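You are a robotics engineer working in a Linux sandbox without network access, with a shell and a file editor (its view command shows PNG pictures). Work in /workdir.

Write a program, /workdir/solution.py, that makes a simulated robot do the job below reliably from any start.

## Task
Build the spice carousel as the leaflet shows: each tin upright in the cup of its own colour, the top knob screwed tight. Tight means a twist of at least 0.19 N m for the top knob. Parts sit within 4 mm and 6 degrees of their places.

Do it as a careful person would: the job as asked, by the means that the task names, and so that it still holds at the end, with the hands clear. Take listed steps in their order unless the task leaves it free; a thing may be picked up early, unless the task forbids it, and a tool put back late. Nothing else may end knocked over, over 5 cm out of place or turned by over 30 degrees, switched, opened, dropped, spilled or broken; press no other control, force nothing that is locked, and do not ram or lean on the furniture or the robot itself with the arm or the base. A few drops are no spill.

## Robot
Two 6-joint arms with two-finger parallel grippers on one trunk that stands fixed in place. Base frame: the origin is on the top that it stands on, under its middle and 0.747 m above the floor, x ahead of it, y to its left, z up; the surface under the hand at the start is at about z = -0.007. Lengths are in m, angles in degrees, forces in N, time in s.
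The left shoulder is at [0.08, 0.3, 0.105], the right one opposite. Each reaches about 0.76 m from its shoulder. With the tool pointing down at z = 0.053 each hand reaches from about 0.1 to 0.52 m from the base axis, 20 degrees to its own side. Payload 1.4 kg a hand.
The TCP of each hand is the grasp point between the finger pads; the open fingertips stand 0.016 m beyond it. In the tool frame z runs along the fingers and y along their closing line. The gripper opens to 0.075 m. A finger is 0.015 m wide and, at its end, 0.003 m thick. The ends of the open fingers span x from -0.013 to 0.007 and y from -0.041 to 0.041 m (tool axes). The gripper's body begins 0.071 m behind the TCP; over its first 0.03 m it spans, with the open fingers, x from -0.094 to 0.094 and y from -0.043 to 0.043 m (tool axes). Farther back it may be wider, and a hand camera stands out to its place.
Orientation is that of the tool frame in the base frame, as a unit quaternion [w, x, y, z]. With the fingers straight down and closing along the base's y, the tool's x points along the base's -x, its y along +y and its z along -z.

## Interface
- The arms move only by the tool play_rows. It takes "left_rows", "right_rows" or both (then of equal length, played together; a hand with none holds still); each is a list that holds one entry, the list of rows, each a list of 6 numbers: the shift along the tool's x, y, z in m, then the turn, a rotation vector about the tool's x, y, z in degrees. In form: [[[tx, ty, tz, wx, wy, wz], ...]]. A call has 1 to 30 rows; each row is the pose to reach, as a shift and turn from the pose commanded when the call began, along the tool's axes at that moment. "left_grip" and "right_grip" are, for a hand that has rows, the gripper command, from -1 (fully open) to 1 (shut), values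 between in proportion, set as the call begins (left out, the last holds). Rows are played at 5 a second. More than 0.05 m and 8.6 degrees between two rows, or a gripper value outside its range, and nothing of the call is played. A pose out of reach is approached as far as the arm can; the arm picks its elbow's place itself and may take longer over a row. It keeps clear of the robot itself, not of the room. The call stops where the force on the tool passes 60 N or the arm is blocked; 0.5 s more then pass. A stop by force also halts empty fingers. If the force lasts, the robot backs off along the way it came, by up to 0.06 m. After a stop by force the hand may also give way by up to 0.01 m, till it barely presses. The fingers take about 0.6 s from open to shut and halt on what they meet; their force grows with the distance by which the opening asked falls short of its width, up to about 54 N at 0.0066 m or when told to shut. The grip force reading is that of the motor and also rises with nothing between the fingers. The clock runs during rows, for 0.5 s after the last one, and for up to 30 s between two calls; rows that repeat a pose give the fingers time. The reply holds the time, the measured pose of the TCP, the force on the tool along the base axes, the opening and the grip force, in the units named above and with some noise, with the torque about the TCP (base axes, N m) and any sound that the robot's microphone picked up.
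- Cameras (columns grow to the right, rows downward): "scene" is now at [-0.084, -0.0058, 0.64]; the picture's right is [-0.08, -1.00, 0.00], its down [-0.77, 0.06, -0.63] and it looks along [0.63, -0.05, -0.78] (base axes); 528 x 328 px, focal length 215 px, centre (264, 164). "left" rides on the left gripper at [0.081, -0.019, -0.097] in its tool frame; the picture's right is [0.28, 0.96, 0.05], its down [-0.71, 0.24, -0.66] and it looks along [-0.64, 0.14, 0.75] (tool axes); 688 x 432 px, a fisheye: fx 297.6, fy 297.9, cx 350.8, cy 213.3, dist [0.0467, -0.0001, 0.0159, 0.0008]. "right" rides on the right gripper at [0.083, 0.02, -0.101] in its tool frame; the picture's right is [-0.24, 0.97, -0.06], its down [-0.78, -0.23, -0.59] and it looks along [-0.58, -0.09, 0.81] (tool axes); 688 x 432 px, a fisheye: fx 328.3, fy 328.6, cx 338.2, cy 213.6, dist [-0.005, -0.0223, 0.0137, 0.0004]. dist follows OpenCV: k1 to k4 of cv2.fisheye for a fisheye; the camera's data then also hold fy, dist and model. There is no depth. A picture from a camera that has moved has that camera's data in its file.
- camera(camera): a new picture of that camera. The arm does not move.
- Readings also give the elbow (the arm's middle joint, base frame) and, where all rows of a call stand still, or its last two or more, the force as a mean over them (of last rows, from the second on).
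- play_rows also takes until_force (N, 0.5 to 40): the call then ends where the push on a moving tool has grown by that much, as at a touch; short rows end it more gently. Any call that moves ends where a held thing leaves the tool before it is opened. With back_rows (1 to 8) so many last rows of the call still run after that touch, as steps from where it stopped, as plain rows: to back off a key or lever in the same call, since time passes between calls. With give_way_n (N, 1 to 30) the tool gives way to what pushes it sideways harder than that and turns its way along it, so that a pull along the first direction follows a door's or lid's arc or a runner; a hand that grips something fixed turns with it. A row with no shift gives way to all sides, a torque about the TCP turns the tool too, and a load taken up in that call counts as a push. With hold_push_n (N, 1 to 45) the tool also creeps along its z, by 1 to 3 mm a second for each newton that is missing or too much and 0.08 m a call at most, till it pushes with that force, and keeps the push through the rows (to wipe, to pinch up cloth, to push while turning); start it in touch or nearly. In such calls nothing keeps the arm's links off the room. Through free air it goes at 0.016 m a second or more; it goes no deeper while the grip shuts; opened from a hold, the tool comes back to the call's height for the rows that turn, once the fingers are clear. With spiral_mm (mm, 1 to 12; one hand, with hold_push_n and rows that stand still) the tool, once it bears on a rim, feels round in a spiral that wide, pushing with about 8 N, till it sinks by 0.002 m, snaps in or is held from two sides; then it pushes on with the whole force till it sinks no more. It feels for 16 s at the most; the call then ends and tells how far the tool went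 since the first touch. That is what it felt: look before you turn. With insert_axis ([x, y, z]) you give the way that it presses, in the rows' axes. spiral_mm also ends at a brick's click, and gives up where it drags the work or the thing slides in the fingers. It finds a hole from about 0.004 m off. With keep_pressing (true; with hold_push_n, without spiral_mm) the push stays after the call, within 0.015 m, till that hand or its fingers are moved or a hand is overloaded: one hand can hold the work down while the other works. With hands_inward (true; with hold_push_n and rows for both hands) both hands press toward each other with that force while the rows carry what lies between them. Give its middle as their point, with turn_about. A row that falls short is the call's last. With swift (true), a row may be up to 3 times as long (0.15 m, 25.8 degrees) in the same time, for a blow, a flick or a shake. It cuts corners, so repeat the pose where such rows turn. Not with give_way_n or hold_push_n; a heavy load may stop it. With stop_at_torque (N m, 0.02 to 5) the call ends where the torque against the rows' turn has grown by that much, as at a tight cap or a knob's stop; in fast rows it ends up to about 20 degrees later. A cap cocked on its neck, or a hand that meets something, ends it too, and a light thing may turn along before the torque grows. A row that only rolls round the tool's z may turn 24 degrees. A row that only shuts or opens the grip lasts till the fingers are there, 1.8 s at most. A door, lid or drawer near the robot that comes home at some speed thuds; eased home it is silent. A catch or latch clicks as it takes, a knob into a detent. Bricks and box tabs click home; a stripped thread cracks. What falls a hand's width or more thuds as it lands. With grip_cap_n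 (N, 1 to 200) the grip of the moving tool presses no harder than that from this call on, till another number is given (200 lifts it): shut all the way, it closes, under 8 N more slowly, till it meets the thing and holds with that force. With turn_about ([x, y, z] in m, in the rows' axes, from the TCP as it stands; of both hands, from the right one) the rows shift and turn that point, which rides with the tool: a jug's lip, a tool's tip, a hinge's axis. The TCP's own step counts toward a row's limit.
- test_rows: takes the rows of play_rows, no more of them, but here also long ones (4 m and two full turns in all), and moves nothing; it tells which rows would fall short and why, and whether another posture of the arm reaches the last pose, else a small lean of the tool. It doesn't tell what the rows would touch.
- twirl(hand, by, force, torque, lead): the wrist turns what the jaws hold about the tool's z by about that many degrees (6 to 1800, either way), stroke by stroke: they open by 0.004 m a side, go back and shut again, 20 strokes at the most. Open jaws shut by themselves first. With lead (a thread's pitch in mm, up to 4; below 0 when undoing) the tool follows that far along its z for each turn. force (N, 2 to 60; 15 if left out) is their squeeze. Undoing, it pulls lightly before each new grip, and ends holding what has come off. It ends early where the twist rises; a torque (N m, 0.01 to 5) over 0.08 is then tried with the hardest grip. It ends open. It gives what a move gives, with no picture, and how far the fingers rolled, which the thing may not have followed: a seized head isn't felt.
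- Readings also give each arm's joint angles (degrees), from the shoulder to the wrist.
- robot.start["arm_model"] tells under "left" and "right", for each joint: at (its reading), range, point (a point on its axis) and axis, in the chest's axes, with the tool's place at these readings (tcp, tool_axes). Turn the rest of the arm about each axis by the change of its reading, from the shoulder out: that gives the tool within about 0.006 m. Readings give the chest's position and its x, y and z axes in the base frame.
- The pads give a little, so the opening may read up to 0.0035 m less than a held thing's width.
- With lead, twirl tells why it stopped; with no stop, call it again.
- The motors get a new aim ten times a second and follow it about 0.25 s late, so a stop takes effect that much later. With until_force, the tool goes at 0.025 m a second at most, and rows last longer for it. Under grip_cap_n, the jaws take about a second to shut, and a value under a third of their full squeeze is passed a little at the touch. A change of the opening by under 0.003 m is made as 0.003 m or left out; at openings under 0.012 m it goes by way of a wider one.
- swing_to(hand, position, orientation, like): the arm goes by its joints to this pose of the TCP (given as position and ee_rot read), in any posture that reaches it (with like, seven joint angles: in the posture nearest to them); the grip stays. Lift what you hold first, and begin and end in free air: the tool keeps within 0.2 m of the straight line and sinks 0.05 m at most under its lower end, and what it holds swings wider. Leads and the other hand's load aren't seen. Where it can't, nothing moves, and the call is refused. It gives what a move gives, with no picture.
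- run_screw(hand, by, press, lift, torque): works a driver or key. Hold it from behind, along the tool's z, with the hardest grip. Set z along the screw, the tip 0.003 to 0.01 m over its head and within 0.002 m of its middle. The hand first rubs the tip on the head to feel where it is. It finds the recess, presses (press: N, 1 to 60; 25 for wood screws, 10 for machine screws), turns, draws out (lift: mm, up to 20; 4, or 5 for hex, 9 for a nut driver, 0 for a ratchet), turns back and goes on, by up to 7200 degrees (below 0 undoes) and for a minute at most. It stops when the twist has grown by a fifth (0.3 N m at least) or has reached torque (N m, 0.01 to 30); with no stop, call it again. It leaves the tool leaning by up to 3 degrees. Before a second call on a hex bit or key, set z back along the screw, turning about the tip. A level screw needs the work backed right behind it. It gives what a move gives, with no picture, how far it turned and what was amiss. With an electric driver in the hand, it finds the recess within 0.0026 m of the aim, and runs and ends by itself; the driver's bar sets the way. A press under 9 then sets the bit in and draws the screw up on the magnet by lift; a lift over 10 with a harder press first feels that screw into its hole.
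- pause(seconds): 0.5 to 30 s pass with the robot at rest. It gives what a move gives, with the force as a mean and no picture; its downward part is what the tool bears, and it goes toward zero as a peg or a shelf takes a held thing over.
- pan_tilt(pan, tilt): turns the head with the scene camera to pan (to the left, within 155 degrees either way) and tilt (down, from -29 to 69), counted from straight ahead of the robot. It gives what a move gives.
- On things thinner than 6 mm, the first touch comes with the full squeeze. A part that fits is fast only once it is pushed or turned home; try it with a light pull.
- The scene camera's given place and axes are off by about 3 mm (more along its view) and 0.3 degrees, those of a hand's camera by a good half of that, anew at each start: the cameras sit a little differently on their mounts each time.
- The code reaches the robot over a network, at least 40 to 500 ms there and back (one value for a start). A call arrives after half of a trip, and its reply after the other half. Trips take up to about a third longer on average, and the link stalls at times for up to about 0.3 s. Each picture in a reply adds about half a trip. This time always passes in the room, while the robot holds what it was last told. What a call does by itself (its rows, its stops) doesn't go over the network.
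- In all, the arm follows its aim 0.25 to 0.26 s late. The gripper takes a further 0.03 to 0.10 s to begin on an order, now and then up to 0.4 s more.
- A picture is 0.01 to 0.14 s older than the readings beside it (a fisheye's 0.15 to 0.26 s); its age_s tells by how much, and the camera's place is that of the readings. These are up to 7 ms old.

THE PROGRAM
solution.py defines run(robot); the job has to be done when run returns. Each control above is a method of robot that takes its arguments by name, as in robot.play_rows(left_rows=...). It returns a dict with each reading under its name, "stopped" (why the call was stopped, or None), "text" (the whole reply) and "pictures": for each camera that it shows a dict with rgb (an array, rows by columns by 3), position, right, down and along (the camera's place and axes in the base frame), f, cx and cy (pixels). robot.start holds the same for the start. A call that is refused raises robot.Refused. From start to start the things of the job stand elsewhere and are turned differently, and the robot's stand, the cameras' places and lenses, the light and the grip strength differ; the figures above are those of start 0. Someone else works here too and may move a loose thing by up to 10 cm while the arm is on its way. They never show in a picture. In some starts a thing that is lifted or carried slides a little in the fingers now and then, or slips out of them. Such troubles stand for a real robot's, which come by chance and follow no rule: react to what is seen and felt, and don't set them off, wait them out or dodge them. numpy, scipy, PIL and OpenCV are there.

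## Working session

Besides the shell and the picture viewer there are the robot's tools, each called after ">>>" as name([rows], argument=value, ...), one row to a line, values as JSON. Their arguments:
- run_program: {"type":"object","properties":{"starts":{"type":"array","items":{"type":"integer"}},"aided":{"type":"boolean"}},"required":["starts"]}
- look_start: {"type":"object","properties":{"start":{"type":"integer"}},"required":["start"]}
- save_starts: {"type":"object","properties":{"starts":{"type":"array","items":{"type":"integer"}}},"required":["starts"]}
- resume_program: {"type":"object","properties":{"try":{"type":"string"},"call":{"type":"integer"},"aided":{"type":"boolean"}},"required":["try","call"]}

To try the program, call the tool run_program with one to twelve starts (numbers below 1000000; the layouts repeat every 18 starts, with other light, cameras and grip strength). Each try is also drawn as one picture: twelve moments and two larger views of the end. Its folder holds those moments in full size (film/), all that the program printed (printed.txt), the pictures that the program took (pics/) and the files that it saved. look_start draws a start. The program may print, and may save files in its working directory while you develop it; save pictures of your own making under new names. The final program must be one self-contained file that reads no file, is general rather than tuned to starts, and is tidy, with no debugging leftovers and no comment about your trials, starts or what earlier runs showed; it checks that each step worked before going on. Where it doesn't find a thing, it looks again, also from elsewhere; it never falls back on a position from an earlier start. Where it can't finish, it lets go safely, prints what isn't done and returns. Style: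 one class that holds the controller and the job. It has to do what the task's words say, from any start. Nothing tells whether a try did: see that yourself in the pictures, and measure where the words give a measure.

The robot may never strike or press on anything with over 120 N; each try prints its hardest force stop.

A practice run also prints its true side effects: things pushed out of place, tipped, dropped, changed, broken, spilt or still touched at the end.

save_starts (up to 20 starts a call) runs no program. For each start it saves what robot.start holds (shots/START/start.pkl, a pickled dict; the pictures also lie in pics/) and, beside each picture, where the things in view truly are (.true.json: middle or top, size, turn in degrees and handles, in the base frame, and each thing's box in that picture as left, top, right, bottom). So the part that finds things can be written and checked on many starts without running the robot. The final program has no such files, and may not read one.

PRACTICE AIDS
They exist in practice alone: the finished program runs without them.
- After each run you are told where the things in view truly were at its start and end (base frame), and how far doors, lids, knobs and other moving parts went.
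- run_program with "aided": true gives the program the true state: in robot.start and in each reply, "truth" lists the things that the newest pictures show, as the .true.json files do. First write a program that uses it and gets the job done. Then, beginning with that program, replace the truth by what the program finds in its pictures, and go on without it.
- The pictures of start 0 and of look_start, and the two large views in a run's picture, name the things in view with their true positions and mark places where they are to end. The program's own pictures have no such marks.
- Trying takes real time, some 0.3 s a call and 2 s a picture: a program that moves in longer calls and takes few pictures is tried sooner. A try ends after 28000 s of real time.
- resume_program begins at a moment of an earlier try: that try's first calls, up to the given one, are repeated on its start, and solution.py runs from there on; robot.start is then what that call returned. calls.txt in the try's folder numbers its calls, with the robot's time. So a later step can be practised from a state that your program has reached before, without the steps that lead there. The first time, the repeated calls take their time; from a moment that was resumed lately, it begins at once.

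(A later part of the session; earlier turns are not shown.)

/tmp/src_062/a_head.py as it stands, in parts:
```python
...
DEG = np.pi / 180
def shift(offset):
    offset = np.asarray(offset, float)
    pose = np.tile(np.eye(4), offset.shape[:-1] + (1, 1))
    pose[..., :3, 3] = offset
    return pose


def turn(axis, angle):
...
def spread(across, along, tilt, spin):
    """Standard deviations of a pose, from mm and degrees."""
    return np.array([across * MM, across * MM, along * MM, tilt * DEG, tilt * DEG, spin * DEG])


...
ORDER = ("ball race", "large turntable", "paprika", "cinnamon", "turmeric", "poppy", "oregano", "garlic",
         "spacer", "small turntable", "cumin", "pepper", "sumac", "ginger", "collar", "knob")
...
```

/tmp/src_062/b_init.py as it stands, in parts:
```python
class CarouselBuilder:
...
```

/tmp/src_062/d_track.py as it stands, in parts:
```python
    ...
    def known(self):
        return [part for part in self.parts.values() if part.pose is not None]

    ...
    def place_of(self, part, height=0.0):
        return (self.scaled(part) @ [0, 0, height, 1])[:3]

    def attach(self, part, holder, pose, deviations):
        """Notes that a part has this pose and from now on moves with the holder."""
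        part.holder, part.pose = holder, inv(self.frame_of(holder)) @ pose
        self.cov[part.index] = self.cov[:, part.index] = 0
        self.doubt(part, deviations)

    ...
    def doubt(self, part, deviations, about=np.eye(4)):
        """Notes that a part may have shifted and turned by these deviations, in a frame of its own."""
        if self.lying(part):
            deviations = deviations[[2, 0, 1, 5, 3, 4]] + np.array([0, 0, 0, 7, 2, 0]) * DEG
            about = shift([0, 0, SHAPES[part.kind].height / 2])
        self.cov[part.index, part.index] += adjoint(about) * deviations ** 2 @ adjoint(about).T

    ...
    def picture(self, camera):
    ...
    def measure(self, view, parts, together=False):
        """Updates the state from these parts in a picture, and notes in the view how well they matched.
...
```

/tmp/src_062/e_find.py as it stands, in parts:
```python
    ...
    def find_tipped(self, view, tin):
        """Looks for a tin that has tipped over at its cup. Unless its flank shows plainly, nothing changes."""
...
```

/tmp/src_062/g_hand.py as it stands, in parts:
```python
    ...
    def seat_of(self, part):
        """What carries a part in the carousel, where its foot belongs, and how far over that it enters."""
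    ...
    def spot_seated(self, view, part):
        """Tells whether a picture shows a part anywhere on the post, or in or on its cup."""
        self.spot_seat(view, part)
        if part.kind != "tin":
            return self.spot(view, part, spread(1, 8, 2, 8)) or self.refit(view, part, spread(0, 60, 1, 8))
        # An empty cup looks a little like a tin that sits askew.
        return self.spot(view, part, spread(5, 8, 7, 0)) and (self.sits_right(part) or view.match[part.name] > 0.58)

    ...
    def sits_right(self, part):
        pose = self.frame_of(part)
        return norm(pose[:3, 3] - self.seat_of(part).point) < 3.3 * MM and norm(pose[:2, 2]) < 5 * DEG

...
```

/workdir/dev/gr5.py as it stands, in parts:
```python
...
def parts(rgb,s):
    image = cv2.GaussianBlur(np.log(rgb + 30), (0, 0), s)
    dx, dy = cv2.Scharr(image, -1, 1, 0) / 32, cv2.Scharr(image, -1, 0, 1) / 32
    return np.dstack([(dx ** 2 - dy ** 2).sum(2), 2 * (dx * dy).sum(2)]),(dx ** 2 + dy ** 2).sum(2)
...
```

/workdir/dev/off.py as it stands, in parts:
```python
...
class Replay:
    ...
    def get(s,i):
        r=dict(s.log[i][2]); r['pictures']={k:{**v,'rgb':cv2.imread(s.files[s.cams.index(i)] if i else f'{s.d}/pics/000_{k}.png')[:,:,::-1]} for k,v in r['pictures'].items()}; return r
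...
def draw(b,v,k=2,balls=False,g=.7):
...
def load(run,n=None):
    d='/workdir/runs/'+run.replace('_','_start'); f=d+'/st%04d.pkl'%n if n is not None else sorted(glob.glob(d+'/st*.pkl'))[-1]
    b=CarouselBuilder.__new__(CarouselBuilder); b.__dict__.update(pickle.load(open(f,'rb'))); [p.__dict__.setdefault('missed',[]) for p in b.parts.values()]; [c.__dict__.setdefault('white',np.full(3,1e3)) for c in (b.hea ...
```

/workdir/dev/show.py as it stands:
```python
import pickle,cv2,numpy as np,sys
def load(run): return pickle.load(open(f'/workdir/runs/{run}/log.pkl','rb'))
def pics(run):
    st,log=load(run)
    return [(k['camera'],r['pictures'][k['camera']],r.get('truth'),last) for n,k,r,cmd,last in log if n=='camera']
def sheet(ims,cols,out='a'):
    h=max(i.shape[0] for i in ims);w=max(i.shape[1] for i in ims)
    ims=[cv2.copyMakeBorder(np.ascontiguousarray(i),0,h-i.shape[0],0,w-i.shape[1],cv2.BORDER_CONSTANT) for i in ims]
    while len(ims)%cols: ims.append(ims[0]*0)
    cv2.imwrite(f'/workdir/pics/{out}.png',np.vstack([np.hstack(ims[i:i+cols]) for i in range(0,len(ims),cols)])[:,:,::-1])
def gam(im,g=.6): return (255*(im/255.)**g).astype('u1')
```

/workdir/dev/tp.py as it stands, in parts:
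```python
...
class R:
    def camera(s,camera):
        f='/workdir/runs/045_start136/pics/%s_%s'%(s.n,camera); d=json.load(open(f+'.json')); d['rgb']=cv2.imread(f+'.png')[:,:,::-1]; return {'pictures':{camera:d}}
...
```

View /workdir/pics/a.png

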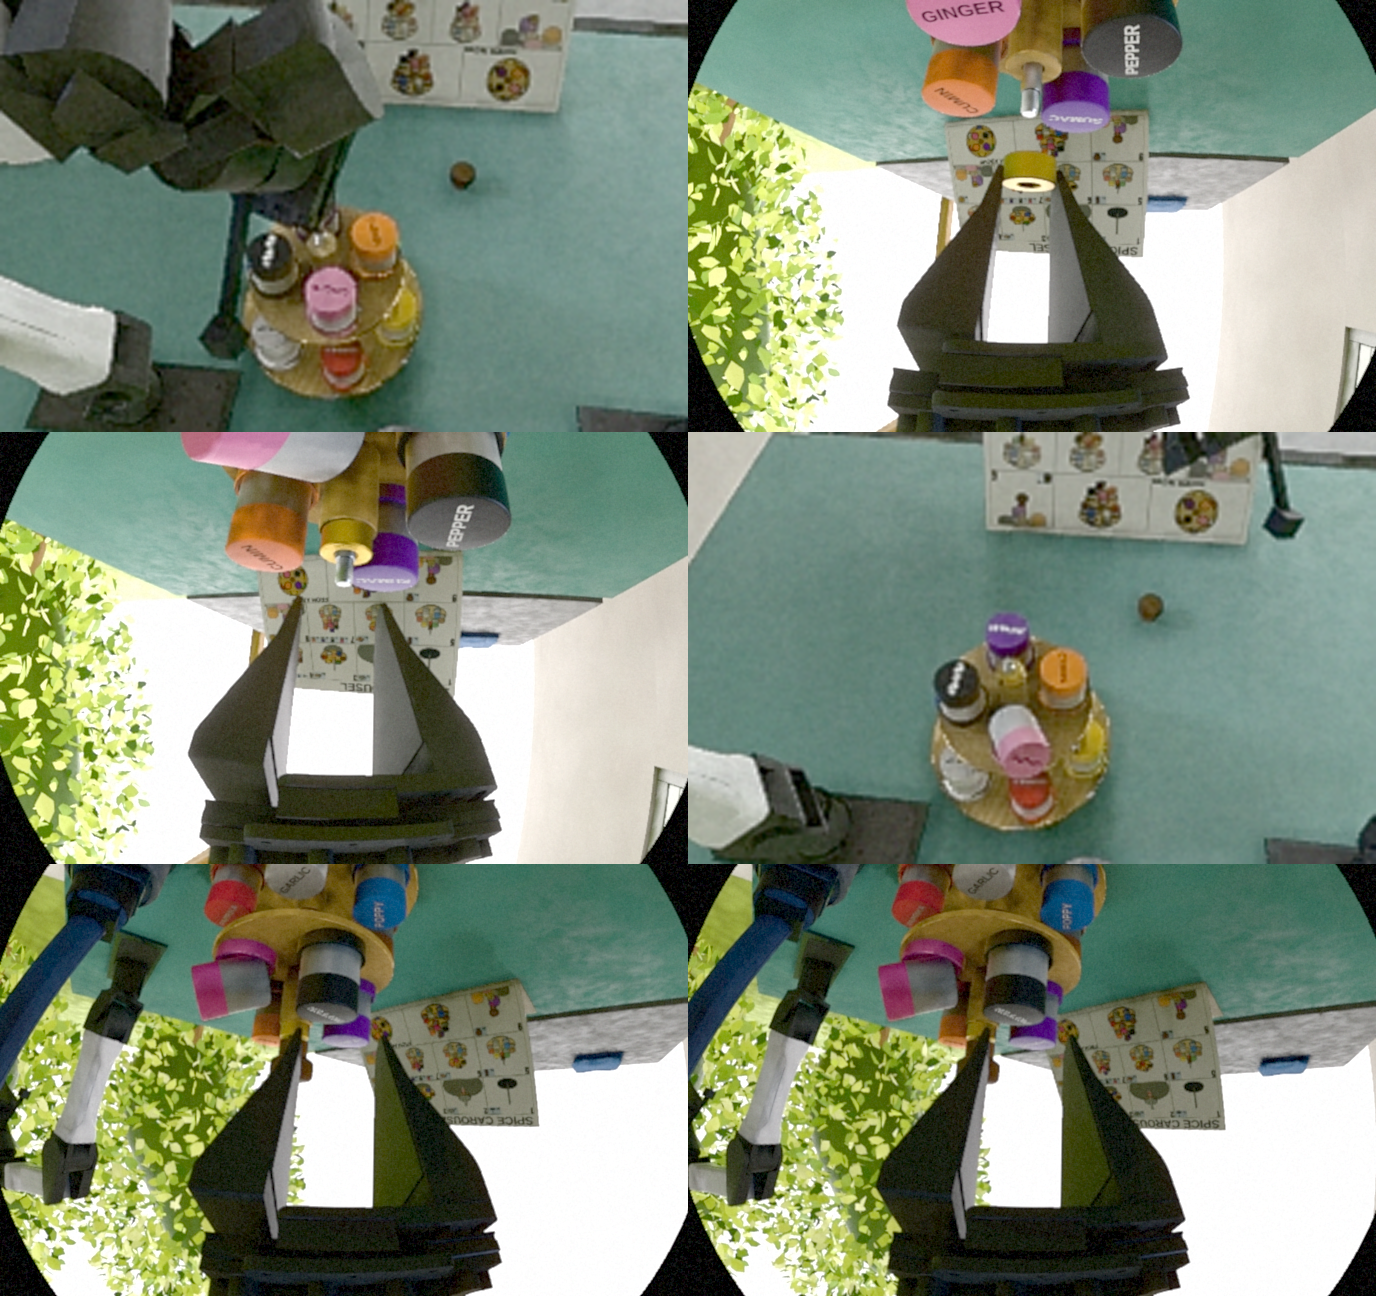

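```bash
cd /workdir && cat src/e_find.py | sed -n 1,175p; sed -n '/def obstacles/,/def own_room/p' src/f_plan.py
```

```text
    # ------------------------------------------------------------ finding the parts

    @staticmethod
    def off_table(view):
        """1 where a picture lacks the table's green, or is darker than a shadow on it."""
        red, yellow, light = np.moveaxis(tint(cv2.GaussianBlur(view.rgb, (0, 0), 0.8), view.ground.mean()), -1, 0)
        ground = tint(view.ground, GROUND)
        return np.float32((red > np.maximum(0.52, -2 * light - 0.1) * ground[0]) | (abs(yellow - ground[1]) > 0.085))

    def unexplained(self, view):
        """1 where a picture shows neither the robot nor a known part."""
        mask = view.frame.copy()
        dome = np.vstack([ring(12), ring(12)[:, [0, 2, 1]], ring(12)[:, [2, 0, 1]]])
        bodies = [ball[:3] + dome * ball[3] for ball in view.balls]
        bodies += [np.vstack([ring(20) * radius + [x, y, z] for z in (foot, top)])
                   for x, y, radius, foot, top in self.obstacles()]
        for points in bodies:
            if moved(inv(view.pose), points)[:, 2].min() > 0.02:
                cv2.fillConvexPoly(mask, cv2.convexHull(pixels(view, points).round().astype(np.int32)), 0)
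        return mask

    def map_table(self, view):
        """Notes where the table is, and where the leaflet or the table's far edge begins."""
        xs, ys = self.MAP
        at = pixels(view, grid(xs, ys, [0])).reshape(len(xs), len(ys), 2)
        self.votes += sample(self.unexplained(view) * (1 - 2 * self.off_table(view)), at)
        beyond = ndimage.median_filter(self.votes - 0.1 * (xs[:, None] > 0.6), 5) < 0
        self.table = ~ndimage.maximum_filter(ndimage.minimum_filter(beyond, (25, 19), mode="nearest"), (25, 19))
        ahead = self.table[xs > 0.35]
        self.front = np.where(ahead[0] & ~ahead[-1], np.maximum(xs[xs > 0.35][ahead.argmin(0)], 0.5), 9)

    def on_table(self, points, margin=0):
        cells = [np.interp(points[:, k], axis, np.arange(len(axis))).round().astype(int)
                 for k, axis in enumerate(self.MAP)]
        return ndimage.minimum_filter(self.table, 2 * margin + 1)[cells[0], cells[1]]

    def sightings(self, view, kind, free, size):
        """The poses on the table in which this kind of part fits a picture's edges best."""
        shape, eye = ROUND_SHAPES[kind], view.pose[:3, 3]
        may_have_fallen = self.setbacks and kind in TALL
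        inside = colour_patch(shape, eye, True)[::2] * size * [1, 1, 0.4 if may_have_fallen else 1]
        step = 0.003 if shape.radius < 0.05 else 0.004
        places = grid(*[np.arange(axis[0], axis[-1], step) for axis in self.MAP], [0])
        places = places[self.on_table(places) & (norm(abs(places) - SHOULDER, axis=1) < 0.7)]
        unlike = free * (self.off_table(view) - 0.5)
        places = places[sample(unlike, pixels(view, places[:, None] + inside)).sum(1) > 0.9]
        grain = cv2.GaussianBlur(view.grain, (0, 0), 0.5 if view.camera is self.head else 1.5)
        facing = shift(places) @ turn(2, np.arctan2(*(eye - places)[:, 1::-1].T))
        for rank, stance in enumerate(stances(kind, size) if may_have_fallen else [np.eye(4)]):
            poses, seen_from = facing @ stance, (inv(stance) @ [0.4, 0, 0.5, 1])[:3]
            points, tangents = outline(shape, seen_from)
            every = len(points) // 60 + 1 | 1
            at, normals = pixels_and_normals(view, moved(poses, points[::every] * size),
                                             tangents[::every] @ poses[:, :3, :3].transpose(0, 2, 1))
            shown = sample(free, at)
            match = (agreement(grain, at, normals) * shown).mean(1) / (0.7 * shown.mean(1) + 0.3) - 0.04 * (rank > 0)
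            for _ in range(4 if rank else 16):
                if match.max(initial=0) > 0.25:
                    best = match.argmax()
                    at = pixels(view, moved(poses[best], colour_patch(shape, seen_from, not rank) * size))
                    middle = places[best] + [0, 0, 0.7 * inside[0, 2]]
                    yield SimpleNamespace(
                        kind=kind, pose=poses[best], size=size, match=match[best],
                        colour=np.median(sample(view.rgb, at)[sample(free, at) >= np.median(sample(free, at))], 0),
                        spot=eye + (middle - eye) * eye[2] / (eye[2] - middle[2]))
                    match[norm(places - places[best], axis=1) < 0.025] = 0

    @staticmethod
    def worth_of(view, sighting, part):
        """How likely a sighting is this part: by outline and colour, and near but not at where it was missed."""
        away = np.array([norm(sighting.pose[:2, 3] - place[:2]) for place in part.missed])
        refuted = sum(norm(sighting.pose[:2, 3] - place[:2]) < 0.025 for place in part.refuted)
        return (sighting.match - (part.kind != sighting.kind) - 0.12 * refuted
                - 0.012 * colour_misfit(view, sighting.colour, part.name) ** 2 * (part.name not in CUPS)
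                - (0.2 * away.min() + 0.05 * (away < 0.015).sum() if part.missed else 0))

    def find(self, view):
        """Looks in a picture for the parts whose place is not known, the large ones first."""
        small = ["tin", "ball race", "spacer", "knob", "collar"]
        for kinds in (["base"], ["large turntable"], ["small turntable"], small):
            wanted = [part for part in self.parts.values() if part.pose is None and part.kind in kinds]
            if not wanted:
                continue
            free = self.unexplained(view)
            sizes = (0.94, 0.98, 1.02, 1.06) if self.cov[self.SIZE, self.SIZE] > 0.03 ** 2 else [self.size]
            things = []
            for sighting in sorted((sighting for kind in kinds if any(part.kind == kind for part in wanted)
                                    for size in sizes for sighting in self.sightings(view, kind, free, size)),
                                   key=lambda sighting: -sighting.match):
                sighting.worth = [self.worth_of(view, sighting, part) for part in wanted]
                same = [thing for thing in things if norm(thing[0].spot - sighting.spot) < 0.03]
                same[0].append(sighting) if same else things.append([sighting])
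            worth = np.array([np.max([sighting.worth for sighting in thing], 0) for thing in things])
            worth = np.maximum(worth.reshape(-1, len(wanted)) - self.FOUND, 0)
            for row, column in zip(*linear_sum_assignment(-worth)):
                if worth[row, column] > 0:
                    part, best = wanted[column], max(things[row], key=lambda sighting: sighting.worth[column])
                    self.state[self.SIZE] = best.size
                    self.attach(part, None, best.pose, spread(3, 0, 0, 20 * (part.name in CUPS)))
                    part.sure, part.found_from = False, view.pose[:3, 3]
            wanted = [part for part in wanted if part.pose is not None]
            self.measure(view, wanted)
            for part in wanted:
                if not self.seen(view, part) or part.name in CUPS and not self.name_cups(view, part):
                    part.pose = None

    def find_tipped(self, view, tin):
        """Looks for a tin that has tipped over at its cup. Unless its flank shows plainly, nothing changes."""
        shape, seat = SHAPES["tin"], self.seat_of(tin)
        middle = shift([0, 0, shape.height * self.size / 2])
        places = seat.point + grid(*[np.arange(-0.045, 0.046, 0.003)] * 2, [0.03])
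        for other in [seat.holder] + self.load_of(seat.holder):
            places = places[(norm((places - self.place_of(other))[:, :2], axis=1) > 0.035) | (other is tin)]
        grain, tries = cv2.GaussianBlur(view.grain, (0, 0), 1.5), []
        for tilt, heading in grid(range(60, 91, 10), range(0, 360, 10)) * DEG:
            poses = shift(places) @ turn(2, heading) @ turn(1, tilt) @ inv(middle)
            eye = (inv(poses.mean(0)) @ view.pose)[:3, 3]
            points, tangents = outline(shape, eye)
            match = agreement(grain, *pixels_and_normals(view, moved(poses, points * self.size),
                                                         tangents @ poses[0, :3, :3].T)).mean(1)
            tries.append((match.max() * (abs(eye[2]) < 0.85 * norm(eye)), poses[match.argmax()]))
        before = tin.pose, self.cov.copy()
        for _, pose in sorted(tries, key=lambda each: -each[0])[:6]:
            self.attach(tin, seat.holder, pose, np.zeros(6))
            self.doubt(tin, spread(4, 4, 6, 0), middle)
            fit = self.fit(view, tin, None)
            if fit and fit.match > 0.7 and fit.share > 0.6 and not self.update([fit]) and tin.pose[2, 2] < 0.6:
                self.attach(tin, None, self.frame_of(tin), spread(3, 3, 2, 2))
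                tin.sure, tin.found_from = False, view.pose[:3, 3]
                return True
        tin.pose, self.cov = before
        return False

    def ambiguous(self, part):
        """Whether a part may have fallen, and one picture can't tell which way round it lies."""
        return part.name == "knob" and self.setbacks > 0

    def settle_stance(self, part, views):
        """Gives a part the stance that fits all these pictures best. Tells whether they show it so."""
        shape = SHAPES[part.kind]
        places = self.place_of(part, shape.height / 2) * [1, 1, 0] + grid(*[range(-14, 15)] * 2, [0]) * MM
        poses = shift(places) @ stances(part.kind, self.size)[:, None]
        match = np.zeros((len(views),) + poses.shape[:2])
        for view, rows in zip(views, match):
            for row, tried in zip(rows, poses):
                points, tangents = outline(shape, (inv(tried.mean(0)) @ view.pose)[:3, 3])
                row[:] = agreement(view.grain, *pixels_and_normals(view, moved(tried, points * self.size),
                                                                   tangents @ tried[0, :3, :3].T)).mean(1)
        best = match.max(2).sum(0).argmax()
        self.attach(part, None, poses[best, match[:, best].sum(0).argmax()], spread(3, 0, 0, 0))
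        return np.sort(match[:, best].max(1))[-2:].min() > 1.2 * self.MATCH

    def name_cups(self, view, turntable):
        """A turntable's outline repeats with each cup: settles its turn by the colours. Tells if that is sure."""
        places = cup_places(turntable.name)
        turns = turn(2, np.arange(len(places)) * 2 * np.pi / len(places))
        misfit = np.zeros(len(places))
        for k, (name, place) in enumerate(places.items()):
            tin = self.parts[name]
            height = SHAPES["tin"].height / MM if tin.holder is turntable else CUP_HEIGHT
            points = moved(self.scaled(turntable), (place + ring(12) * 15 + [0, 0, height + 1]) * MM)
            points = points[self.in_sight(view, points, None)]
            if len(points) > 5:
                colour = np.median(sample(view.rgb, pixels(view, points)), 0)
                misfit += np.roll([min(colour_misfit(view, colour, other), 9) for other in places], -k)
        best, second = np.argsort(misfit)[:2]
        sure = misfit[second] - misfit[best] > 4
        if sure and best:
            self.attach(turntable, turntable.holder, self.frame_of(turntable) @ inv(turns[best]), spread(2, 0, 0, 2))
        return sure

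    def name_tins(self, view):
        """Settles by the colours of their lids which of the loose tins is which."""
        tins, colours = [], []
    def obstacles(self, without=None):
        """Upright cylinders (x, y, radius, foot, top) around the stand and the parts that are not held."""
        solids = [(x, y, radius, 0, top) for x, y, radius, top in STAND]
        for part in self.load_of(None):
            pose = self.scaled(part)
            for x, y, radius, foot, top in SHAPES[part.kind].hull if part is not without else ():
                ends = moved(pose, np.array([(x, y, foot), (x, y, top)]))
                lean = radius * norm(pose[:2, 2])
                solids.append((*ends.mean(0)[:2], np.hypot(radius * self.size, norm(ends[0, :2] - ends[1, :2]) / 2),
                               ends[:, 2].min() - lean, ends[:, 2].max() + lean))
        return np.array(solids)

    def gap_to_leaflet(self, balls):
        """How far these balls are from the leaflet, which leans back, or from the table's far edge."""
        front = np.interp(balls[..., 1], self.MAP[1], ndimage.minimum_filter1d(self.front, 9))
        return (front + 0.45 * balls[..., 2] - balls[..., 0]) * 0.9 - balls[..., 3]

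    def own_room(self, arm, commands, opening, load=()):
```

```bash
cd /workdir && grep -l "tipped.*True" runs/*/out.txt; grep -nE "(cumin|ginger|sumac|pepper):t[0-9]{2}" runs/*/out.txt | awk -F: '!s[$1]++' | cut -c1-220; cat runs/063_start347/pics/588_left.json; echo; cat runs/063_start347/pics/599_left.json; echo; sed -n 186,226p src/a_head.py; sed -n 175,245p src/e_find.py
```

```text
runs/049_start136/out.txt
runs/050_start144/out.txt
runs/050_start146/out.txt
runs/048_start136/out.txt:10:  26 1433    h (15.7) depth (-3.5) lag (0.3 0.1 -0.5) F [-0.1, -0.7, -0.2] (171 26 220)t1 (170 18 96)t0 ginger:t68
{"position": [0.0677, 0.1351, 0.2649], "right": [0.2418, 0.9703, -0.0052], "down": [0.1694, -0.037, 0.9849], "along": [0.9555, -0.2391, -0.1733], "f": 298.7, "cx": 348.2, "cy": 210.2, "fy": 299.0, "dist": [0.0512, 0.0014, 0.0121, 0.0002], "model": "fisheye", "age_s": 0.216}
{"position": [0.0674, 0.1323, 0.2444], "right": [0.2385, 0.971, -0.0148], "down": [0.163, -0.0249, 0.9864], "along": [0.9574, -0.2377, -0.1643], "f": 298.7, "cx": 348.2, "cy": 210.2, "fy": 299.0, "dist": [0.0512, 0.0014, 0.0121, 0.0002], "model": "fisheye", "age_s": 0.192}
        "small turntable": (("cumin", "sumac", "pepper", "ginger"), 51)}
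DISC, CUP_HEIGHT = 6, 11.7
THREAD = 12  # length of the post's thin tip, which ends in a ledge
TINS = CUPS["large turntable"][0] + CUPS["small turntable"][0]


def cup_places(turntable):
    names, radius = CUPS[turntable]
    return dict(zip(names, ring(len(names)) * radius + [0, 0, DISC]))


def turntable_solids(name, radius, height):
    return [((0, 0), [(radius, 0), (radius, DISC)]), ((0, 0), [(14, DISC), (14, height), (5.3, height)])] + [
        (place[:2], [(25.55, DISC), (25.55, DISC + CUP_HEIGHT)]) for place in cup_places(name).values()]


# Each kind of part as turned solids: (axis, profile of (radius, height)), in mm at the nominal size.
SOLIDS = {
    "base": [((0, 0), [(74.7, 0), (74.7, 12), (68, 13), (30, 17)]), ((0, 0), [(4.9, 18), (4.9, 192.5)]),
             ((0, 0), [(3.6, 192.5), (3.6, 204.5)])],
    "ball race": [((0, 0), [(23.8, 0), (23.8, 11.8), (5.2, 11.8)])],
    "large turntable": turntable_solids("large turntable", 103.8, 36),
    "spacer": [((0, 0), [(14.8, 0), (14.8, 55.6), (5.2, 55.6)])],
    "small turntable": turntable_solids("small turntable", 79.8, 56),
    "collar": [((0, 0), [(11.85, 0), (11.85, 11.7), (5.3, 11.7)])],
    "knob": [((0, 0), [(11.8, 0), (11.8, 18)]),
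             ((0, 0), [(10, 11.2), (17.8, 17), (17.8, 28), (15.6, 31.8), (9, 33.3)])],
    "tin": [((0, 0), [(21.7, 0), (21.7, 33.6), (21.7, 54.5)])]}
TALL = {"tin": [90], "spacer": [90], "knob": [97, 69]}  # the kinds that can lie on their side, and their tilts then
# The parts that go on the post, and how high their feet come to lie (mm).
STACK = {"ball race": 18, "large turntable": 30, "spacer": 66, "small turntable": 122, "collar": 178, "knob": 192.5}
# The leaflet's order. Tins go in by opposite pairs, which keeps their turntable level.
ORDER = ("ball race", "large turntable", "paprika", "cinnamon", "turmeric", "poppy", "oregano", "garlic",
         "spacer", "small turntable", "cumin", "pepper", "sumac", "ginger", "collar", "knob")
# How each kind is held: height of the pads and width there (mm), squeeze (N), pitches to place it with (degrees).
GRIPS = {
    "ball race": (13, 48, 50, (44, 38, 32)), "large turntable": (25, 28, 50, (46, 40, 34)),
    "spacer": (46, 30, 45, (46, 52, 42)), "small turntable": (42, 28, 50, (42, 48, 37)),
    "collar": (12.5, 24, 40, (34, 40, 29)), "knob": (21.5, 35, 50, (38, 44, 33)),
    "tin": (43, 43.4, 25, (12, 0, 22, 30, 38, 46))}
        tins, colours = [], []
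        for tin in self.known():
            if tin.kind == "tin" and tin.holder is None and self.upright(tin):
                lid = moved(self.scaled(tin), colour_patch(SHAPES["tin"], None, True))
                if self.in_sight(view, lid, tin).mean() > 0.7:
                    tins.append(tin)
                    colours.append(np.median(sample(view.rgb, pixels(view, lid)), 0))
        if tins:
            _, order = linear_sum_assignment([colour_misfit(view, colours, tin.name) for tin in tins])
            for tin, (pose, index) in zip(tins, [(tins[k].pose, tins[k].index) for k in order]):
                tin.pose, tin.index = pose, index

    def load_of(self, holder):
        """The known parts that a hand or a part carries."""
        return [part for direct in self.known() if direct.holder is holder for part in [direct] + self.load_of(direct)]

    def refit(self, view, part, deviations, about=np.eye(4)):
        """Searches for a part and its load in a wider range. If they are not there, nothing changes."""
        cov = self.cov.copy()
        self.doubt(part, deviations, about)
        found = self.measure(view, [part] + self.load_of(part), together=True)
        if not found:
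            self.cov = cov
        return found

    def glance(self):
        """Takes a scene picture, and follows what has been moved. Tells whether all is as it was."""
        view = self.picture(self.head)
        before = {part.name: self.place_of(part) for part in self.known() if part.holder is None}
        carousel = [self.base] + self.load_of(self.base)
        self.measure(view, self.known())
        missing = view.missing
        for part in missing:
            if part.holder is None and not self.load_of(part):
                if not self.refit(view, part, spread(4, 0, 0, 5 * (part.name in CUPS))) and self.vacated(view, part):
                    self.forget(part)
        if len(carousel) > 1 and sum(part.done for part in missing) > sum(self.seen(view, part) for part in carousel):
            self.refit(view, self.base, spread(50, 0, 0, 0))
        if len(self.known()) < len(self.parts):
            self.map_table(view)
            self.find(view)
        return all(self.parts[name].pose is not None and norm(self.place_of(self.parts[name]) - place) < 0.008
                   for name, place in before.items())

    def vacated(self, view, part):
        """Whether a picture shows bare table where some of a part should be."""
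        shape = ROUND_SHAPES[part.kind]
        face = moved(self.scaled(part), ring(16) * 0.7 * shape.radius + [0, 0, shape.core[0, 4]])
        face = face[self.in_sight(view, face, part)]
        return sample(self.off_table(view), pixels(view, face)).sum() < len(face) - 3

    def look(self, arm):
        """Takes a picture with a hand's camera and measures all that it shows."""
        view = self.picture(arm)
        for part in self.known():
            if part.done and part.name in CUPS:
                self.doubt(part, spread(0.1, 0, 0.2, 0.7))
        if arm.aligned:
            self.measure(view, self.known())
        elif sum(self.edges_of(view, part)[2] > 0.6 for part in self.known()) > 3:
            arm.aligned = self.measure(view, self.known(), together=True)
        for part in self.known():
            if not part.sure and self.seen(view, part) and not self.ambiguous(part):
                first, now = part.found_from - self.place_of(part), view.pose[:3, 3] - self.place_of(part)
                part.sure = norm(now) < 0.5 and first @ now < np.cos(20 * DEG) * norm(first) * norm(now)
        return view
```

```bash
cd /workdir && cp solution.py /tmp/solution_062.py && cat > solution.py <<'E'
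def run(robot):
    print(robot.start["text"][:1500])
    r = robot.camera(camera="scene")
    for t in r["truth"]:
        print(t["name"], t["centre"], t.get("tilt"), t.get("yaw"))
    robot.camera(camera="left")
E
```

```text
(no output)
```

>>> resume_program(try="063_start347", call=562, aided=true)

```text
start 347: the program ran to its end; ended at 951 s after 2 calls; force stops 0; side effects: wj spice collar is still touched; picture: runs/064_start347/film.png
truly, at the start (base frame, m): carousel base middle [0.177, 0.093, 0.095], turned 135.0 degrees; ball race middle [0.482, 0.056, 0.0], turned -156.0 degrees; paprika tin middle [0.38, -0.253, 0.021], turned 10.0 degrees; turmeric tin middle [0.182, -0.471, 0.021], turned -47.0 degrees; oregano tin middle [0.37, -0.163, 0.021], turned 121.0 degrees; cinnamon tin middle [0.291, -0.15, 0.021], turned -83.0 degrees; poppy tin middle [0.276, -0.223, 0.021], turned 53.0 degrees; garlic tin middle [0.176, -0.075, 0.021], turned 95.0 degrees; large turntable middle [0.362, 0.428, 0.012], turned -166.0 degrees; cumin tin middle [0.549, -0.266, 0.021], turned 136.0 degrees; sumac tin middle [0.416, -0.395, 0.021], turned -142.0 degrees; pepper tin middle [0.467, -0.116, 0.021], turned 129.0 degrees; ginger tin middle [0.159, -0.23, 0.021], turned 25.0 degrees; small turntable middle [0.438, 0.183, 0.022], turned -98.0 degrees; spacer column middle [0.322, -0.09, 0.022], turned 92.0 degrees; brass collar middle [0.312, -0.002, 0.0], turned 18.0 degrees
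truly, at the end (base frame, m): carousel base middle [0.177, 0.093, 0.095], turned 135.0 degrees; paprika tin middle [0.107, 0.07, 0.057], turned 96.0 degrees; turmeric tin middle [0.162, 0.02, 0.057], turned 3.0 degrees; poppy tin middle [0.193, 0.166, 0.057], turned 143.0 degrees; garlic tin middle [0.123, 0.143, 0.057], turned 95.0 degrees; large turntable middle [0.178, 0.093, 0.041], turned 168.0 degrees; cumin tin middle [0.188, 0.044, 0.148], turned -171.0 degrees; sumac tin middle [0.227, 0.104, 0.148], turned -91.0 degrees; pepper tin middle [0.166, 0.143, 0.148], turned 176.0 degrees; ginger tin middle [0.121, 0.077, 0.15], turned 99.0 degrees; small turntable middle [0.178, 0.093, 0.143], turned -122.0 degrees; brass collar middle [0.179, 0.092, 0.191], turned 96.0 degrees; top knob middle [0.395, -0.053, 0.011], turned 96.0 degrees
time: 950.1
left_position: [0.1829, 0.1015, 0.2042]
left_ee_rot: [0.34, 0.178, 0.922, -0.055]
left_ft_force: [-1.1, 0.7, 3.6]
left_torque: [0.04, 0.01, -0.02]
left_gripper_width: 0.0224
left_gripper_force: 32.9
left_joint angles: [73.1, -24.7, 0.0, 109.8, 67.9, 121.1, 43.6]
left_elbow: [0.0339, 0.386, 0.3451]
right_position: [-0.2227, -0.6766, 0.2606]
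right_ee_rot: [0.192, 0.84, 0.368, -0.35]
right_ft_force: [-0.7, -0.5, 0.4]
right_torque: [0.02, -0.01, -0.01]
right_gripper_width: 0.053
right_gripper_force: 0.1
right_joint angles: [-127.3, 15.9, 0.0, 65.2, 51.9, 90.2, 5.3]
right_elbow: [0.004, -0.3731, 0.359]
left joints allow a turn about the tool's z of: [180.0, -70.0]
chest position: [-0.0, -0.0002, 0.1051]
chest axes: [[1.0, 0.0, 0.0], [0.0, 1.0, 0.0], [0.0, 0.0, 1.0]]
head pan, tilt: [5.9, 56.0]
ball race [0.178, 0.092, 0.018] 0 -144.0
paprika tin [0.107, 0.07, 0.057] 0 96.0
turmeric tin [0.162, 0.02, 0.057] 0 3.0
oregano tin [0.232, 0.043, 0.057] 0 152.0
cinnamon tin [0.248, 0.115, 0.057] 0 -65.0
poppy tin [0.193, 0.166, 0.057] 0 143.0
garlic tin [0.123, 0.143, 0.057] 0 95.0
large turntable [0.178, 0.093, 0.041] 0 168.0
cumin tin [0.188, 0.044, 0.148] 0 -171.0
sumac tin [0.227, 0.104, 0.148] 0 -91.0
pepper tin [0.166, 0.143, 0.148] 0 176.0
ginger tin [0.121, 0.077, 0.15] 69 99.0
small turntable [0.178, 0.093, 0.143] 0 -122.0
spacer column [0.177, 0.092, 0.087] 0 117.0
brass collar [0.179, 0.092, 0.191] 2 96.0
top knob [0.395, -0.053, 0.011] 0 96.0
```

```bash
cd /workdir && cp /tmp/solution_062.py solution.py && head -16 runs/048_start136/out.txt | cut -c1-200; ls -d runs/*_start136; cd dev; python - <<'E'
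import pickle,numpy as np
np.set_printoptions(suppress=True,precision=4)
L=pickle.load(open('/workdir/runs/048_start136/log.pkl','rb'))
for i,(n,k,r) in enumerate(L[:13]):
    T={t['name']:t for t in r.get('truth') or []}
    g=T.get('ginger tin'); s=T.get('small turntable')
    a='left' if 'left_rows' in k else 'right'
    print(i,n,r.get('time'),a,r.get(a+'_position'),r.get(a+'_joint angles'),r.get(a+'_ft_force'),g and (g['centre'],g['tilt']),s and (s['centre'],s['tilt'],s['yaw']),r.get('heard'))
E
```

```text
   6 1404 STEP knob size 1.013 cpu 1
   6 1404  pick right knob (409 -139 25)(20 38 0)
  11 1412   spot knob 0.80 #3 E(-1.5 -1.0 1.6)t0 
  17 1421   held w (0.2) lag (-1.7 -1.4 -7.6)
  17 1421 STEP knob size 1.013 cpu 1
  17 1421  insert right knob (168 18 220)(70 38 -0)
  20 1427 === TRIAL knob (7, 0)
  21 1427   spot knob 0.76 #6 E(-2.1 -1.1 0.2)t1 (1 -0 24)(-0 38 -0)
  26 1433   creep 5 lag (0.3 0.1 -0.5) TRUE(1.0 8.0)t1
  26 1433    h (15.7) depth (-3.5) lag (0.3 0.1 -0.5) F [-0.1, -0.7, -0.2] (171 26 220)t1 (170 18 96)t0 ginger:t68
  27 1435    h (13.4) depth (-1.2) lag (-0.0 -0.0 8.4) F [0.5, 0.3, 1.5] (171 26 218)t1 (170 18 96)t0 ginger:t68
  27 1435    wiggle (0.0 2.5) 0
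  28 1441    h (13.5) depth (-1.4) lag (2.2 5.0 8.6) F [0.6, 0.0, 2.0] (173 31 219)t2 (170 18 96)t0 ginger:t68
  28 1441    wiggle (0.0 4.0) 0
  29 1447    h (13.5) depth (-1.4) lag (0.8 5.1 8.6) F [-0.3, -0.2, 1.7] (171 31 218)t1 (170 18 96)t0 ginger:t68
  29 1447    wiggle (0.0 5.5) 0
runs/045_start136
runs/046_start136
runs/047_start136
runs/048_start136
runs/049_start136
0 start 1397.1 right [0.1744, 0.0142, 0.1911] [63.0, -3.9, 0.0, 96.6, 59.5, 66.0, -42.5] [0.5, -2.8, 15.1] ([0.155, -0.04, 0.153], 68) ([0.17, 0.018, 0.145], 0, -64.0) None
1 swing_to 1397.9 right [0.1744, 0.0143, 0.1911] [63.0, -3.9, 0.0, 96.6, 59.5, 66.0, -42.6] [0.8, -3.1, 15.7] ([0.155, -0.04, 0.153], 68) ([0.17, 0.018, 0.145], 0, -64.0) None
2 swing_to 1398.8 right [0.1744, 0.0152, 0.1931] [62.9, -4.0, 0.0, 96.5, 59.2, 65.5, -42.3] [0.0, -0.9, 0.0] ([0.155, -0.04, 0.153], 68) ([0.17, 0.018, 0.145], 0, -64.0) None
3 play_rows 1399.8 right [0.1747, 0.015, 0.1932] [62.8, -4.1, 0.0, 96.5, 59.2, 65.5, -42.3] [0.1, 0.4, 0.5] ([0.155, -0.04, 0.153], 68) ([0.17, 0.018, 0.145], 0, -64.0) None
4 play_rows 1401.6 right [0.1741, 0.0134, 0.2221] [62.8, -2.5, 0.0, 88.2, 66.4, 65.6, -42.4] [0.5, -1.3, -1.5] ([0.155, -0.04, 0.153], 68) ([0.17, 0.018, 0.145], 0, -64.0) None
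5 camera None right None None None ([0.155, -0.04, 0.153], 68) ([0.17, 0.018, 0.145], 0, -64.0) None
6 play_rows 1403.5 right [0.1744, 0.0132, 0.2436] [62.7, -0.7, 0.0, 81.2, 71.7, 65.6, -42.5] [0.4, -0.3, -0.9] ([0.155, -0.04, 0.153], 68) ([0.17, 0.018, 0.145], 0, -64.0) None
7 play_rows 1404.6 right [0.1755, 0.0136, 0.2441] [62.7, -0.3, 0.0, 80.6, 72.1, 65.7, -42.5] [-1.6, -1.8, -2.5] ([0.155, -0.04, 0.153], 68) ([0.17, 0.018, 0.145], 0, -64.0) None
8 play_rows 1408.9 right [0.4061, -0.1363, 0.2591] [26.9, 4.8, 0.0, 73.6, 63.8, 94.3, 1.9] [0.7, 0.5, 0.5] ([0.155, -0.04, 0.153], 68) ([0.17, 0.018, 0.145], 0, -64.0) None
9 camera None right None None None ([0.155, -0.04, 0.153], 68) ([0.17, 0.018, 0.145], 0, -64.0) None
10 play_rows 1411.7 right [0.4081, -0.1382, 0.0974] [26.6, 0.8, 0.0, 115.8, 25.1, 94.4, 2.3] [-0.1, 0.3, 0.9] ([0.155, -0.04, 0.153], 68) ([0.17, 0.018, 0.145], 0, -64.0) None
11 camera None right None None None ([0.155, -0.04, 0.153], 68) ([0.17, 0.018, 0.145], 0, -64.0) None
12 play_rows 1413.8 right [0.4077, -0.1393, 0.0591] [26.6, 3.4, 0.0, 122.0, 16.7, 94.7, 2.3] [-1.3, -0.9, 1.1] ([0.155, -0.04, 0.153], 68) ([0.17, 0.018, 0.145], 0, -64.0) None
```

```bash
cd /workdir && grep -n "ginger:t" runs/047_start136/out.txt | head -3 | cut -c1-200; grep -B2 -A28 "insert .* collar" runs/046_start136/out.txt | cut -c1-170 | head -60; grep -hE "(cumin|ginger|sumac|pepper):t[0-9]" runs/*/out.txt -c | paste -sd' '; grep -nE "(cumin|ginger|sumac|pepper):t[0-9]( |$)" runs/*/out.txt | cut -c1-200 | head -20; grep -n -B3 -A3 "tipped.*True" runs/050_start14[46]/out.txt | cut -c1-170
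```

```text
0 0 0 0 0 0 0 0 0 0 0 0 0 0 0 0 0 0 0 0 0 0 0 0 0 0 0 0 0 0 0 0 0 0 0 0 0 0 0 0 0 0 0 0 0 0 0 0 0 0 0 0 0 0 0 0 0 0 0 0 0 0 0 0 0 0 0 0 0 0 0 0 0 0 0 0 0 0 0 0 0 0 0 0 0 0 0 0 0 0 0 0 0 38 0 0 0 0 0 0 0 0 0 0 0 0 0 0 0 0 0 0 0 0 0 0 0 0 0 0 0 0 0 0 0 0 0 0 0 0 0 0 0 0 0 0 0 0 0 0 0 0 0 0 0 0 0 0 0 0 0 0 0 0 0 0 0 0 0
runs/050_start144/out.txt-420- 961 1726   base E(-2.0 -3.8 1.2)t0 size 0.987
runs/050_start144/out.txt-421- 961 1726   spot knob 0.76 #198 E(-0.7 -3.9 0.3)t0 off(0.2 0.1 0.6)0.7
runs/050_start144/out.txt-422- 964 1735   tipped scene False E(-2.6 -3.6 1.3)t0 1
runs/050_start144/out.txt:423: 964 1735   tipped scene True E(9.7 1.6 5.0)t0 56
runs/050_start144/out.txt-424- 964 1735   tipped scene False E(-0.9 -4.0 0.9)t0 1
runs/050_start144/out.txt-425- 964 1735   tipped scene False E(-1.1 -3.4 1.0)t0 0
runs/050_start144/out.txt-426- 964 1735  audit ['sumac']
--
runs/050_start146/out.txt-446- 904 1964   base E(3.4 3.4 1.5)t0 size 1.012
runs/050_start146/out.txt-447- 904 1964   spot knob 0.55 #190 E(3.2 3.9 0.2)t0 off(0.0 0.3 -0.4)1.1
runs/050_start146/out.txt-448- 907 1974   tipped scene False E(3.3 4.2 1.6)t0 0
runs/050_start146/out.txt:449: 907 1974   tipped scene True E(-21.0 -35.4 -3.9)t0 60
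runs/050_start146/out.txt-450- 907 1974   tipped scene False E(4.5 4.2 1.1)t0 1
runs/050_start146/out.txt-451- 907 1974   tipped scene False E(3.8 3.6 1.4)t0 0
runs/050_start146/out.txt-452- 907 1974  audit ['sumac']grep: runs/047_start136/out.txt: No such file or directory
```

```bash
cd /workdir/dev && ls ../runs/064_start347/pics ../runs/064_start347/film; python - <<'E'
import cv2,numpy as np,glob
from show import *
def L(n,c=None):
    im=gam(cv2.imread(n)[:,:,::-1],.5)
    if c: im=im[c[1]:c[3],c[0]:c[2]]
    return cv2.resize(im,(688,432),interpolation=cv2.INTER_CUBIC)
d='/workdir/runs/064_start347/pics/'
sheet([L(sorted(glob.glob(d+'*scene.png'))[-1],(165,135,325,235)),L(sorted(glob.glob(d+'*left.png'))[-1])],2)
E
```

```text
../runs/064_start347/film:
00_0s.png
01_46s.png
02_80s.png
03_127s.png
04_183s.png
05_255s.png
06_319s.png
07_440s.png
08_612s.png
09_758s.png
10_890s.png
11_951s.png

../runs/064_start347/pics:
618_scene.json
618_scene.png
619_left.json
619_left.png
```

View /workdir/pics/a.png

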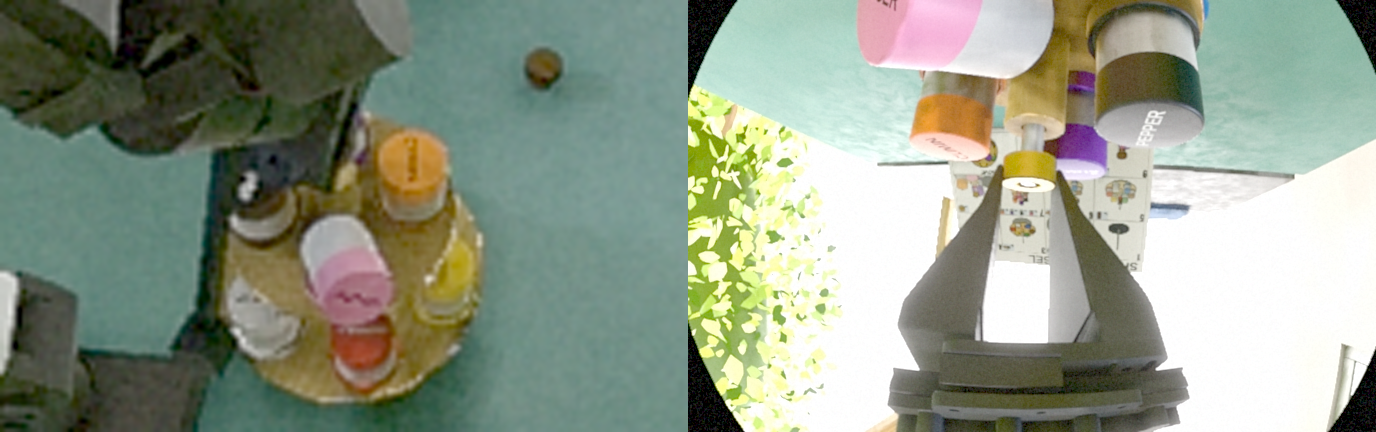

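>>> save_starts(starts=[347])

```text
shots/347: start.pkl, pics/000_scene.true.json, pics/000_right.true.json, pics/000_left.true.json
```

```bash
cd /workdir && sed -n '/^def tint/,/^def greys/p;/^def colour_patch/,/^def [a-z]*(/p;/^def colour_misfit/,/^$/p' src/a_*.py | head -70; sed -n '/def viewpoint/,/def free_spots/p' src/f_plan.py | head -40; cat > dev/t347.py <<'E'
from off import *
import json
D='/workdir/runs/063_start347/pics/'
class Fake:
    Refused=KeyError
    start=pickle.load(open('/workdir/shots/347/start.pkl','rb'))
    def camera(s,camera):
        p={k:np.array(v) if isinstance(v,list) else v for k,v in json.load(open(D+s.n+'.json')).items()}
        p['rgb']=cv2.imread(D+s.n+'.png')[:,:,::-1]; return {'pictures':{camera:p}}
def make(seed=0):
    R=Fake(); b=CarouselBuilder(R); b.random=np.random.default_rng(seed); b.state[:2]=0.985,0.006; b.cov[0,0]=.004**2; b.cov[1,1]=.001**2
    b.attach(b.base,None,shift([.1777,.093,0]),spread(.5,0,0,0)); b.base.sure=True
    for n in ORDER:
        p=b.parts[n]; s=b.seat_of(p); yaw={'large turntable':167+30,'small turntable':-122+45}.get(n,0)
        b.attach(p,s.holder,shift(s.point)@turn(2,yaw*DEG),spread(.5,.3,.3,.5)); p.done=p.sure=True
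    b.twists=[.45]; return R,b
def look(R,b,n):
    R.n=n; c=n.split('_')[1]
    if c=='scene': v=b.picture(b.head); b.measure(v,b.known()); return v
    return b.look(getattr(b,c))
if __name__=='__main__':
  ims=[]
  for seed in range(3):
    R,b=make(seed); g=b.parts['ginger']
    for n in '576_scene 572_left 572_left 599_left 786_right 786_right 791_right 795_right 798_scene'.split():
        v=look(R,b,n); seed or print(n,{k[:5]:round(float(m),2) for k,m in v.match.items()})
    g.done=False; b.doubt(g,spread(1,2,2,2))
    for n in '803_left','807_left':
        v=look(R,b,n); m=v.match.get('ginger'); import copy
        c=copy.deepcopy(b); w=copy.copy(v); w.camera=c.left; t=c.find_tipped(w,c.parts['ginger'])
        r=b.spot_seated(v,g); print(n,'match',m,'missing',g in v.missing,'tipped',t,c.place_of(c.parts['ginger'],.027),'seated',r,v.match.get('ginger'),b.sits_right(g))
        if not seed: ims+= [draw(b,v)[0:400,300:900],draw(c,w)[0:400,300:900]]
  sheet(ims,2)
E
cd dev; OMP_NUM_THREADS=1 python t347.py
```

```text
def colour_patch(shape, eye, upright):
    """Points of a part that show its colour to an eye: on its top, or else high on its flank."""
    top = shape.core[shape.core[:, 2].argmax(), 4]
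    if upright:
        return ring(12) * 0.68 * shape.radius + [0, 0, top]
    return moved(turn(2, np.arctan2(eye[1], eye[0])), ring(12)[:, ::-1] * 0.12 * top + [shape.radius, 0, 0.82 * top])


def behind(eye, points, solids, slack):
def tint(rgb, ground):
    """Two coordinates of hue and saturation, and the brightness against the table's."""
    rgb = np.asarray(rgb) + 6.0
    red, green, blue = np.moveaxis(rgb / rgb.sum(-1, keepdims=True), -1, 0)
    return np.stack([red - green, (red + green - 2 * blue) / 3 ** 0.5, np.log(rgb.mean(-1) / (ground + 6))], -1)


def greys(colours):
def colour_misfit(view, rgb, name):
    """How many standard deviations these colours lie from the colour of a part."""
    wanted = tint(COLOURS[name], GROUND)
    error = (tint(rgb, view.ground.mean()) - wanted) @ turn(2, np.arctan2(wanted[1], wanted[0]))[:3, :3]
    scatter = norm(wanted[:2]) * np.array([0.28, 0.06]) + 0.02 + 2 / np.mean(COLOURS[name])
    return norm(error / [*scatter, 0.3], axis=-1)
    def viewpoint(self, arm, point, distance, side):
        """An aim from which a hand's camera sees a point over the fingers, as near this side as can be, or None."""
        bearing = np.arctan2(*(point - arm.shoulder[:3, 3])[1::-1])
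        yaw, pitch, share = grid(np.arange(-90, 91, 15), np.arange(-20, 61, 10), (1, 0.85, 0.7, 0.55)).T
        aims = np.c_[np.zeros((len(yaw), 3)), bearing + yaw * DEG, pitch * DEG, 0 * yaw]
        sight = np.outer(share * distance, [0, -0.28, 1])
        aims[:, :3] = point - moved(tool_pose(aims) @ arm.mount, sight[:, None])[:, 0]
        gaps, leeway = self.room(arm, aims, FULL_OPENING, self.obstacles(), self.load_of(arm))
        free = (gaps > 0.035) & (leeway > 6 * DEG)
        return aims[free][(abs(yaw - side) - 70 * share + 0.1 * abs(pitch - 30))[free].argmin()] if free.any() else None

    def clearance(self, part, spots):
        """How much room a part would have on each of these spots."""
        solids = np.vstack([self.obstacles(part), self.carousel()])
        gap = (norm(spots[:, None, :2] - solids[:, :2], axis=-1) - solids[:, 2]).min(1)
        gap = np.minimum(gap, self.gap_to_leaflet(np.insert(spots, 3, 0, axis=1)))
        return gap - SHAPES[part.kind].radius * self.size

    def free_spots(self, part):
576_scene {'papri': 0.66, 'turme': 0.6, 'garli': 0.0, 'cumin': 0.72, 'sumac': 0.61, 'peppe': 0.7, 'ginge': 0.82, 'large': 0.66, 'small': 0.52, 'knob': 0.0}
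572_left {}
572_left {}
599_left {}
786_right {'cumin': 0.64, 'sumac': 0.76, 'peppe': 0.74, 'ginge': 0.09, 'small': 0.6}
786_right {'cumin': 0.76, 'sumac': 0.81, 'peppe': 0.82, 'ginge': 0.07, 'small': 0.6, 'knob': 0.77}
791_right {'cumin': 0.74, 'sumac': 0.67, 'peppe': 0.73, 'ginge': 0.16, 'small': 0.56, 'knob': 0.68}
795_right {'cinna': 0.7, 'cumin': 0.78, 'sumac': 0.78, 'peppe': 0.64, 'ginge': 0.15, 'small': 0.67, 'knob': 0.0}
798_scene {'papri': 0.64, 'turme': 0.62, 'garli': 0.49, 'cumin': 0.77, 'peppe': 0.57, 'ginge': 0.55, 'large': 0.67, 'small': 0.47}
803_left match 0.17378557196951863 missing False tipped True [0.121 0.079 0.156] seated False 0.4200977685239489 False
807_left match 0.3729465143278791 missing False tipped True [0.121 0.079 0.156] seated False 0.4571509387293955 False
803_left match 0.03207102060717655 missing False tipped True [0.121 0.079 0.156] seated False 0.44393701422930837 False
807_left match 0.40464667411368394 missing False tipped True [0.12  0.079 0.157] seated False 0.47655468210780955 False
803_left match 0.04616436158924355 missing True tipped True [0.12  0.079 0.156] seated False 0.04616436158924355 True
807_left match 0.1945035888615801 missing True tipped True [0.12  0.079 0.157] seated False 0.1945035888615801 True
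```

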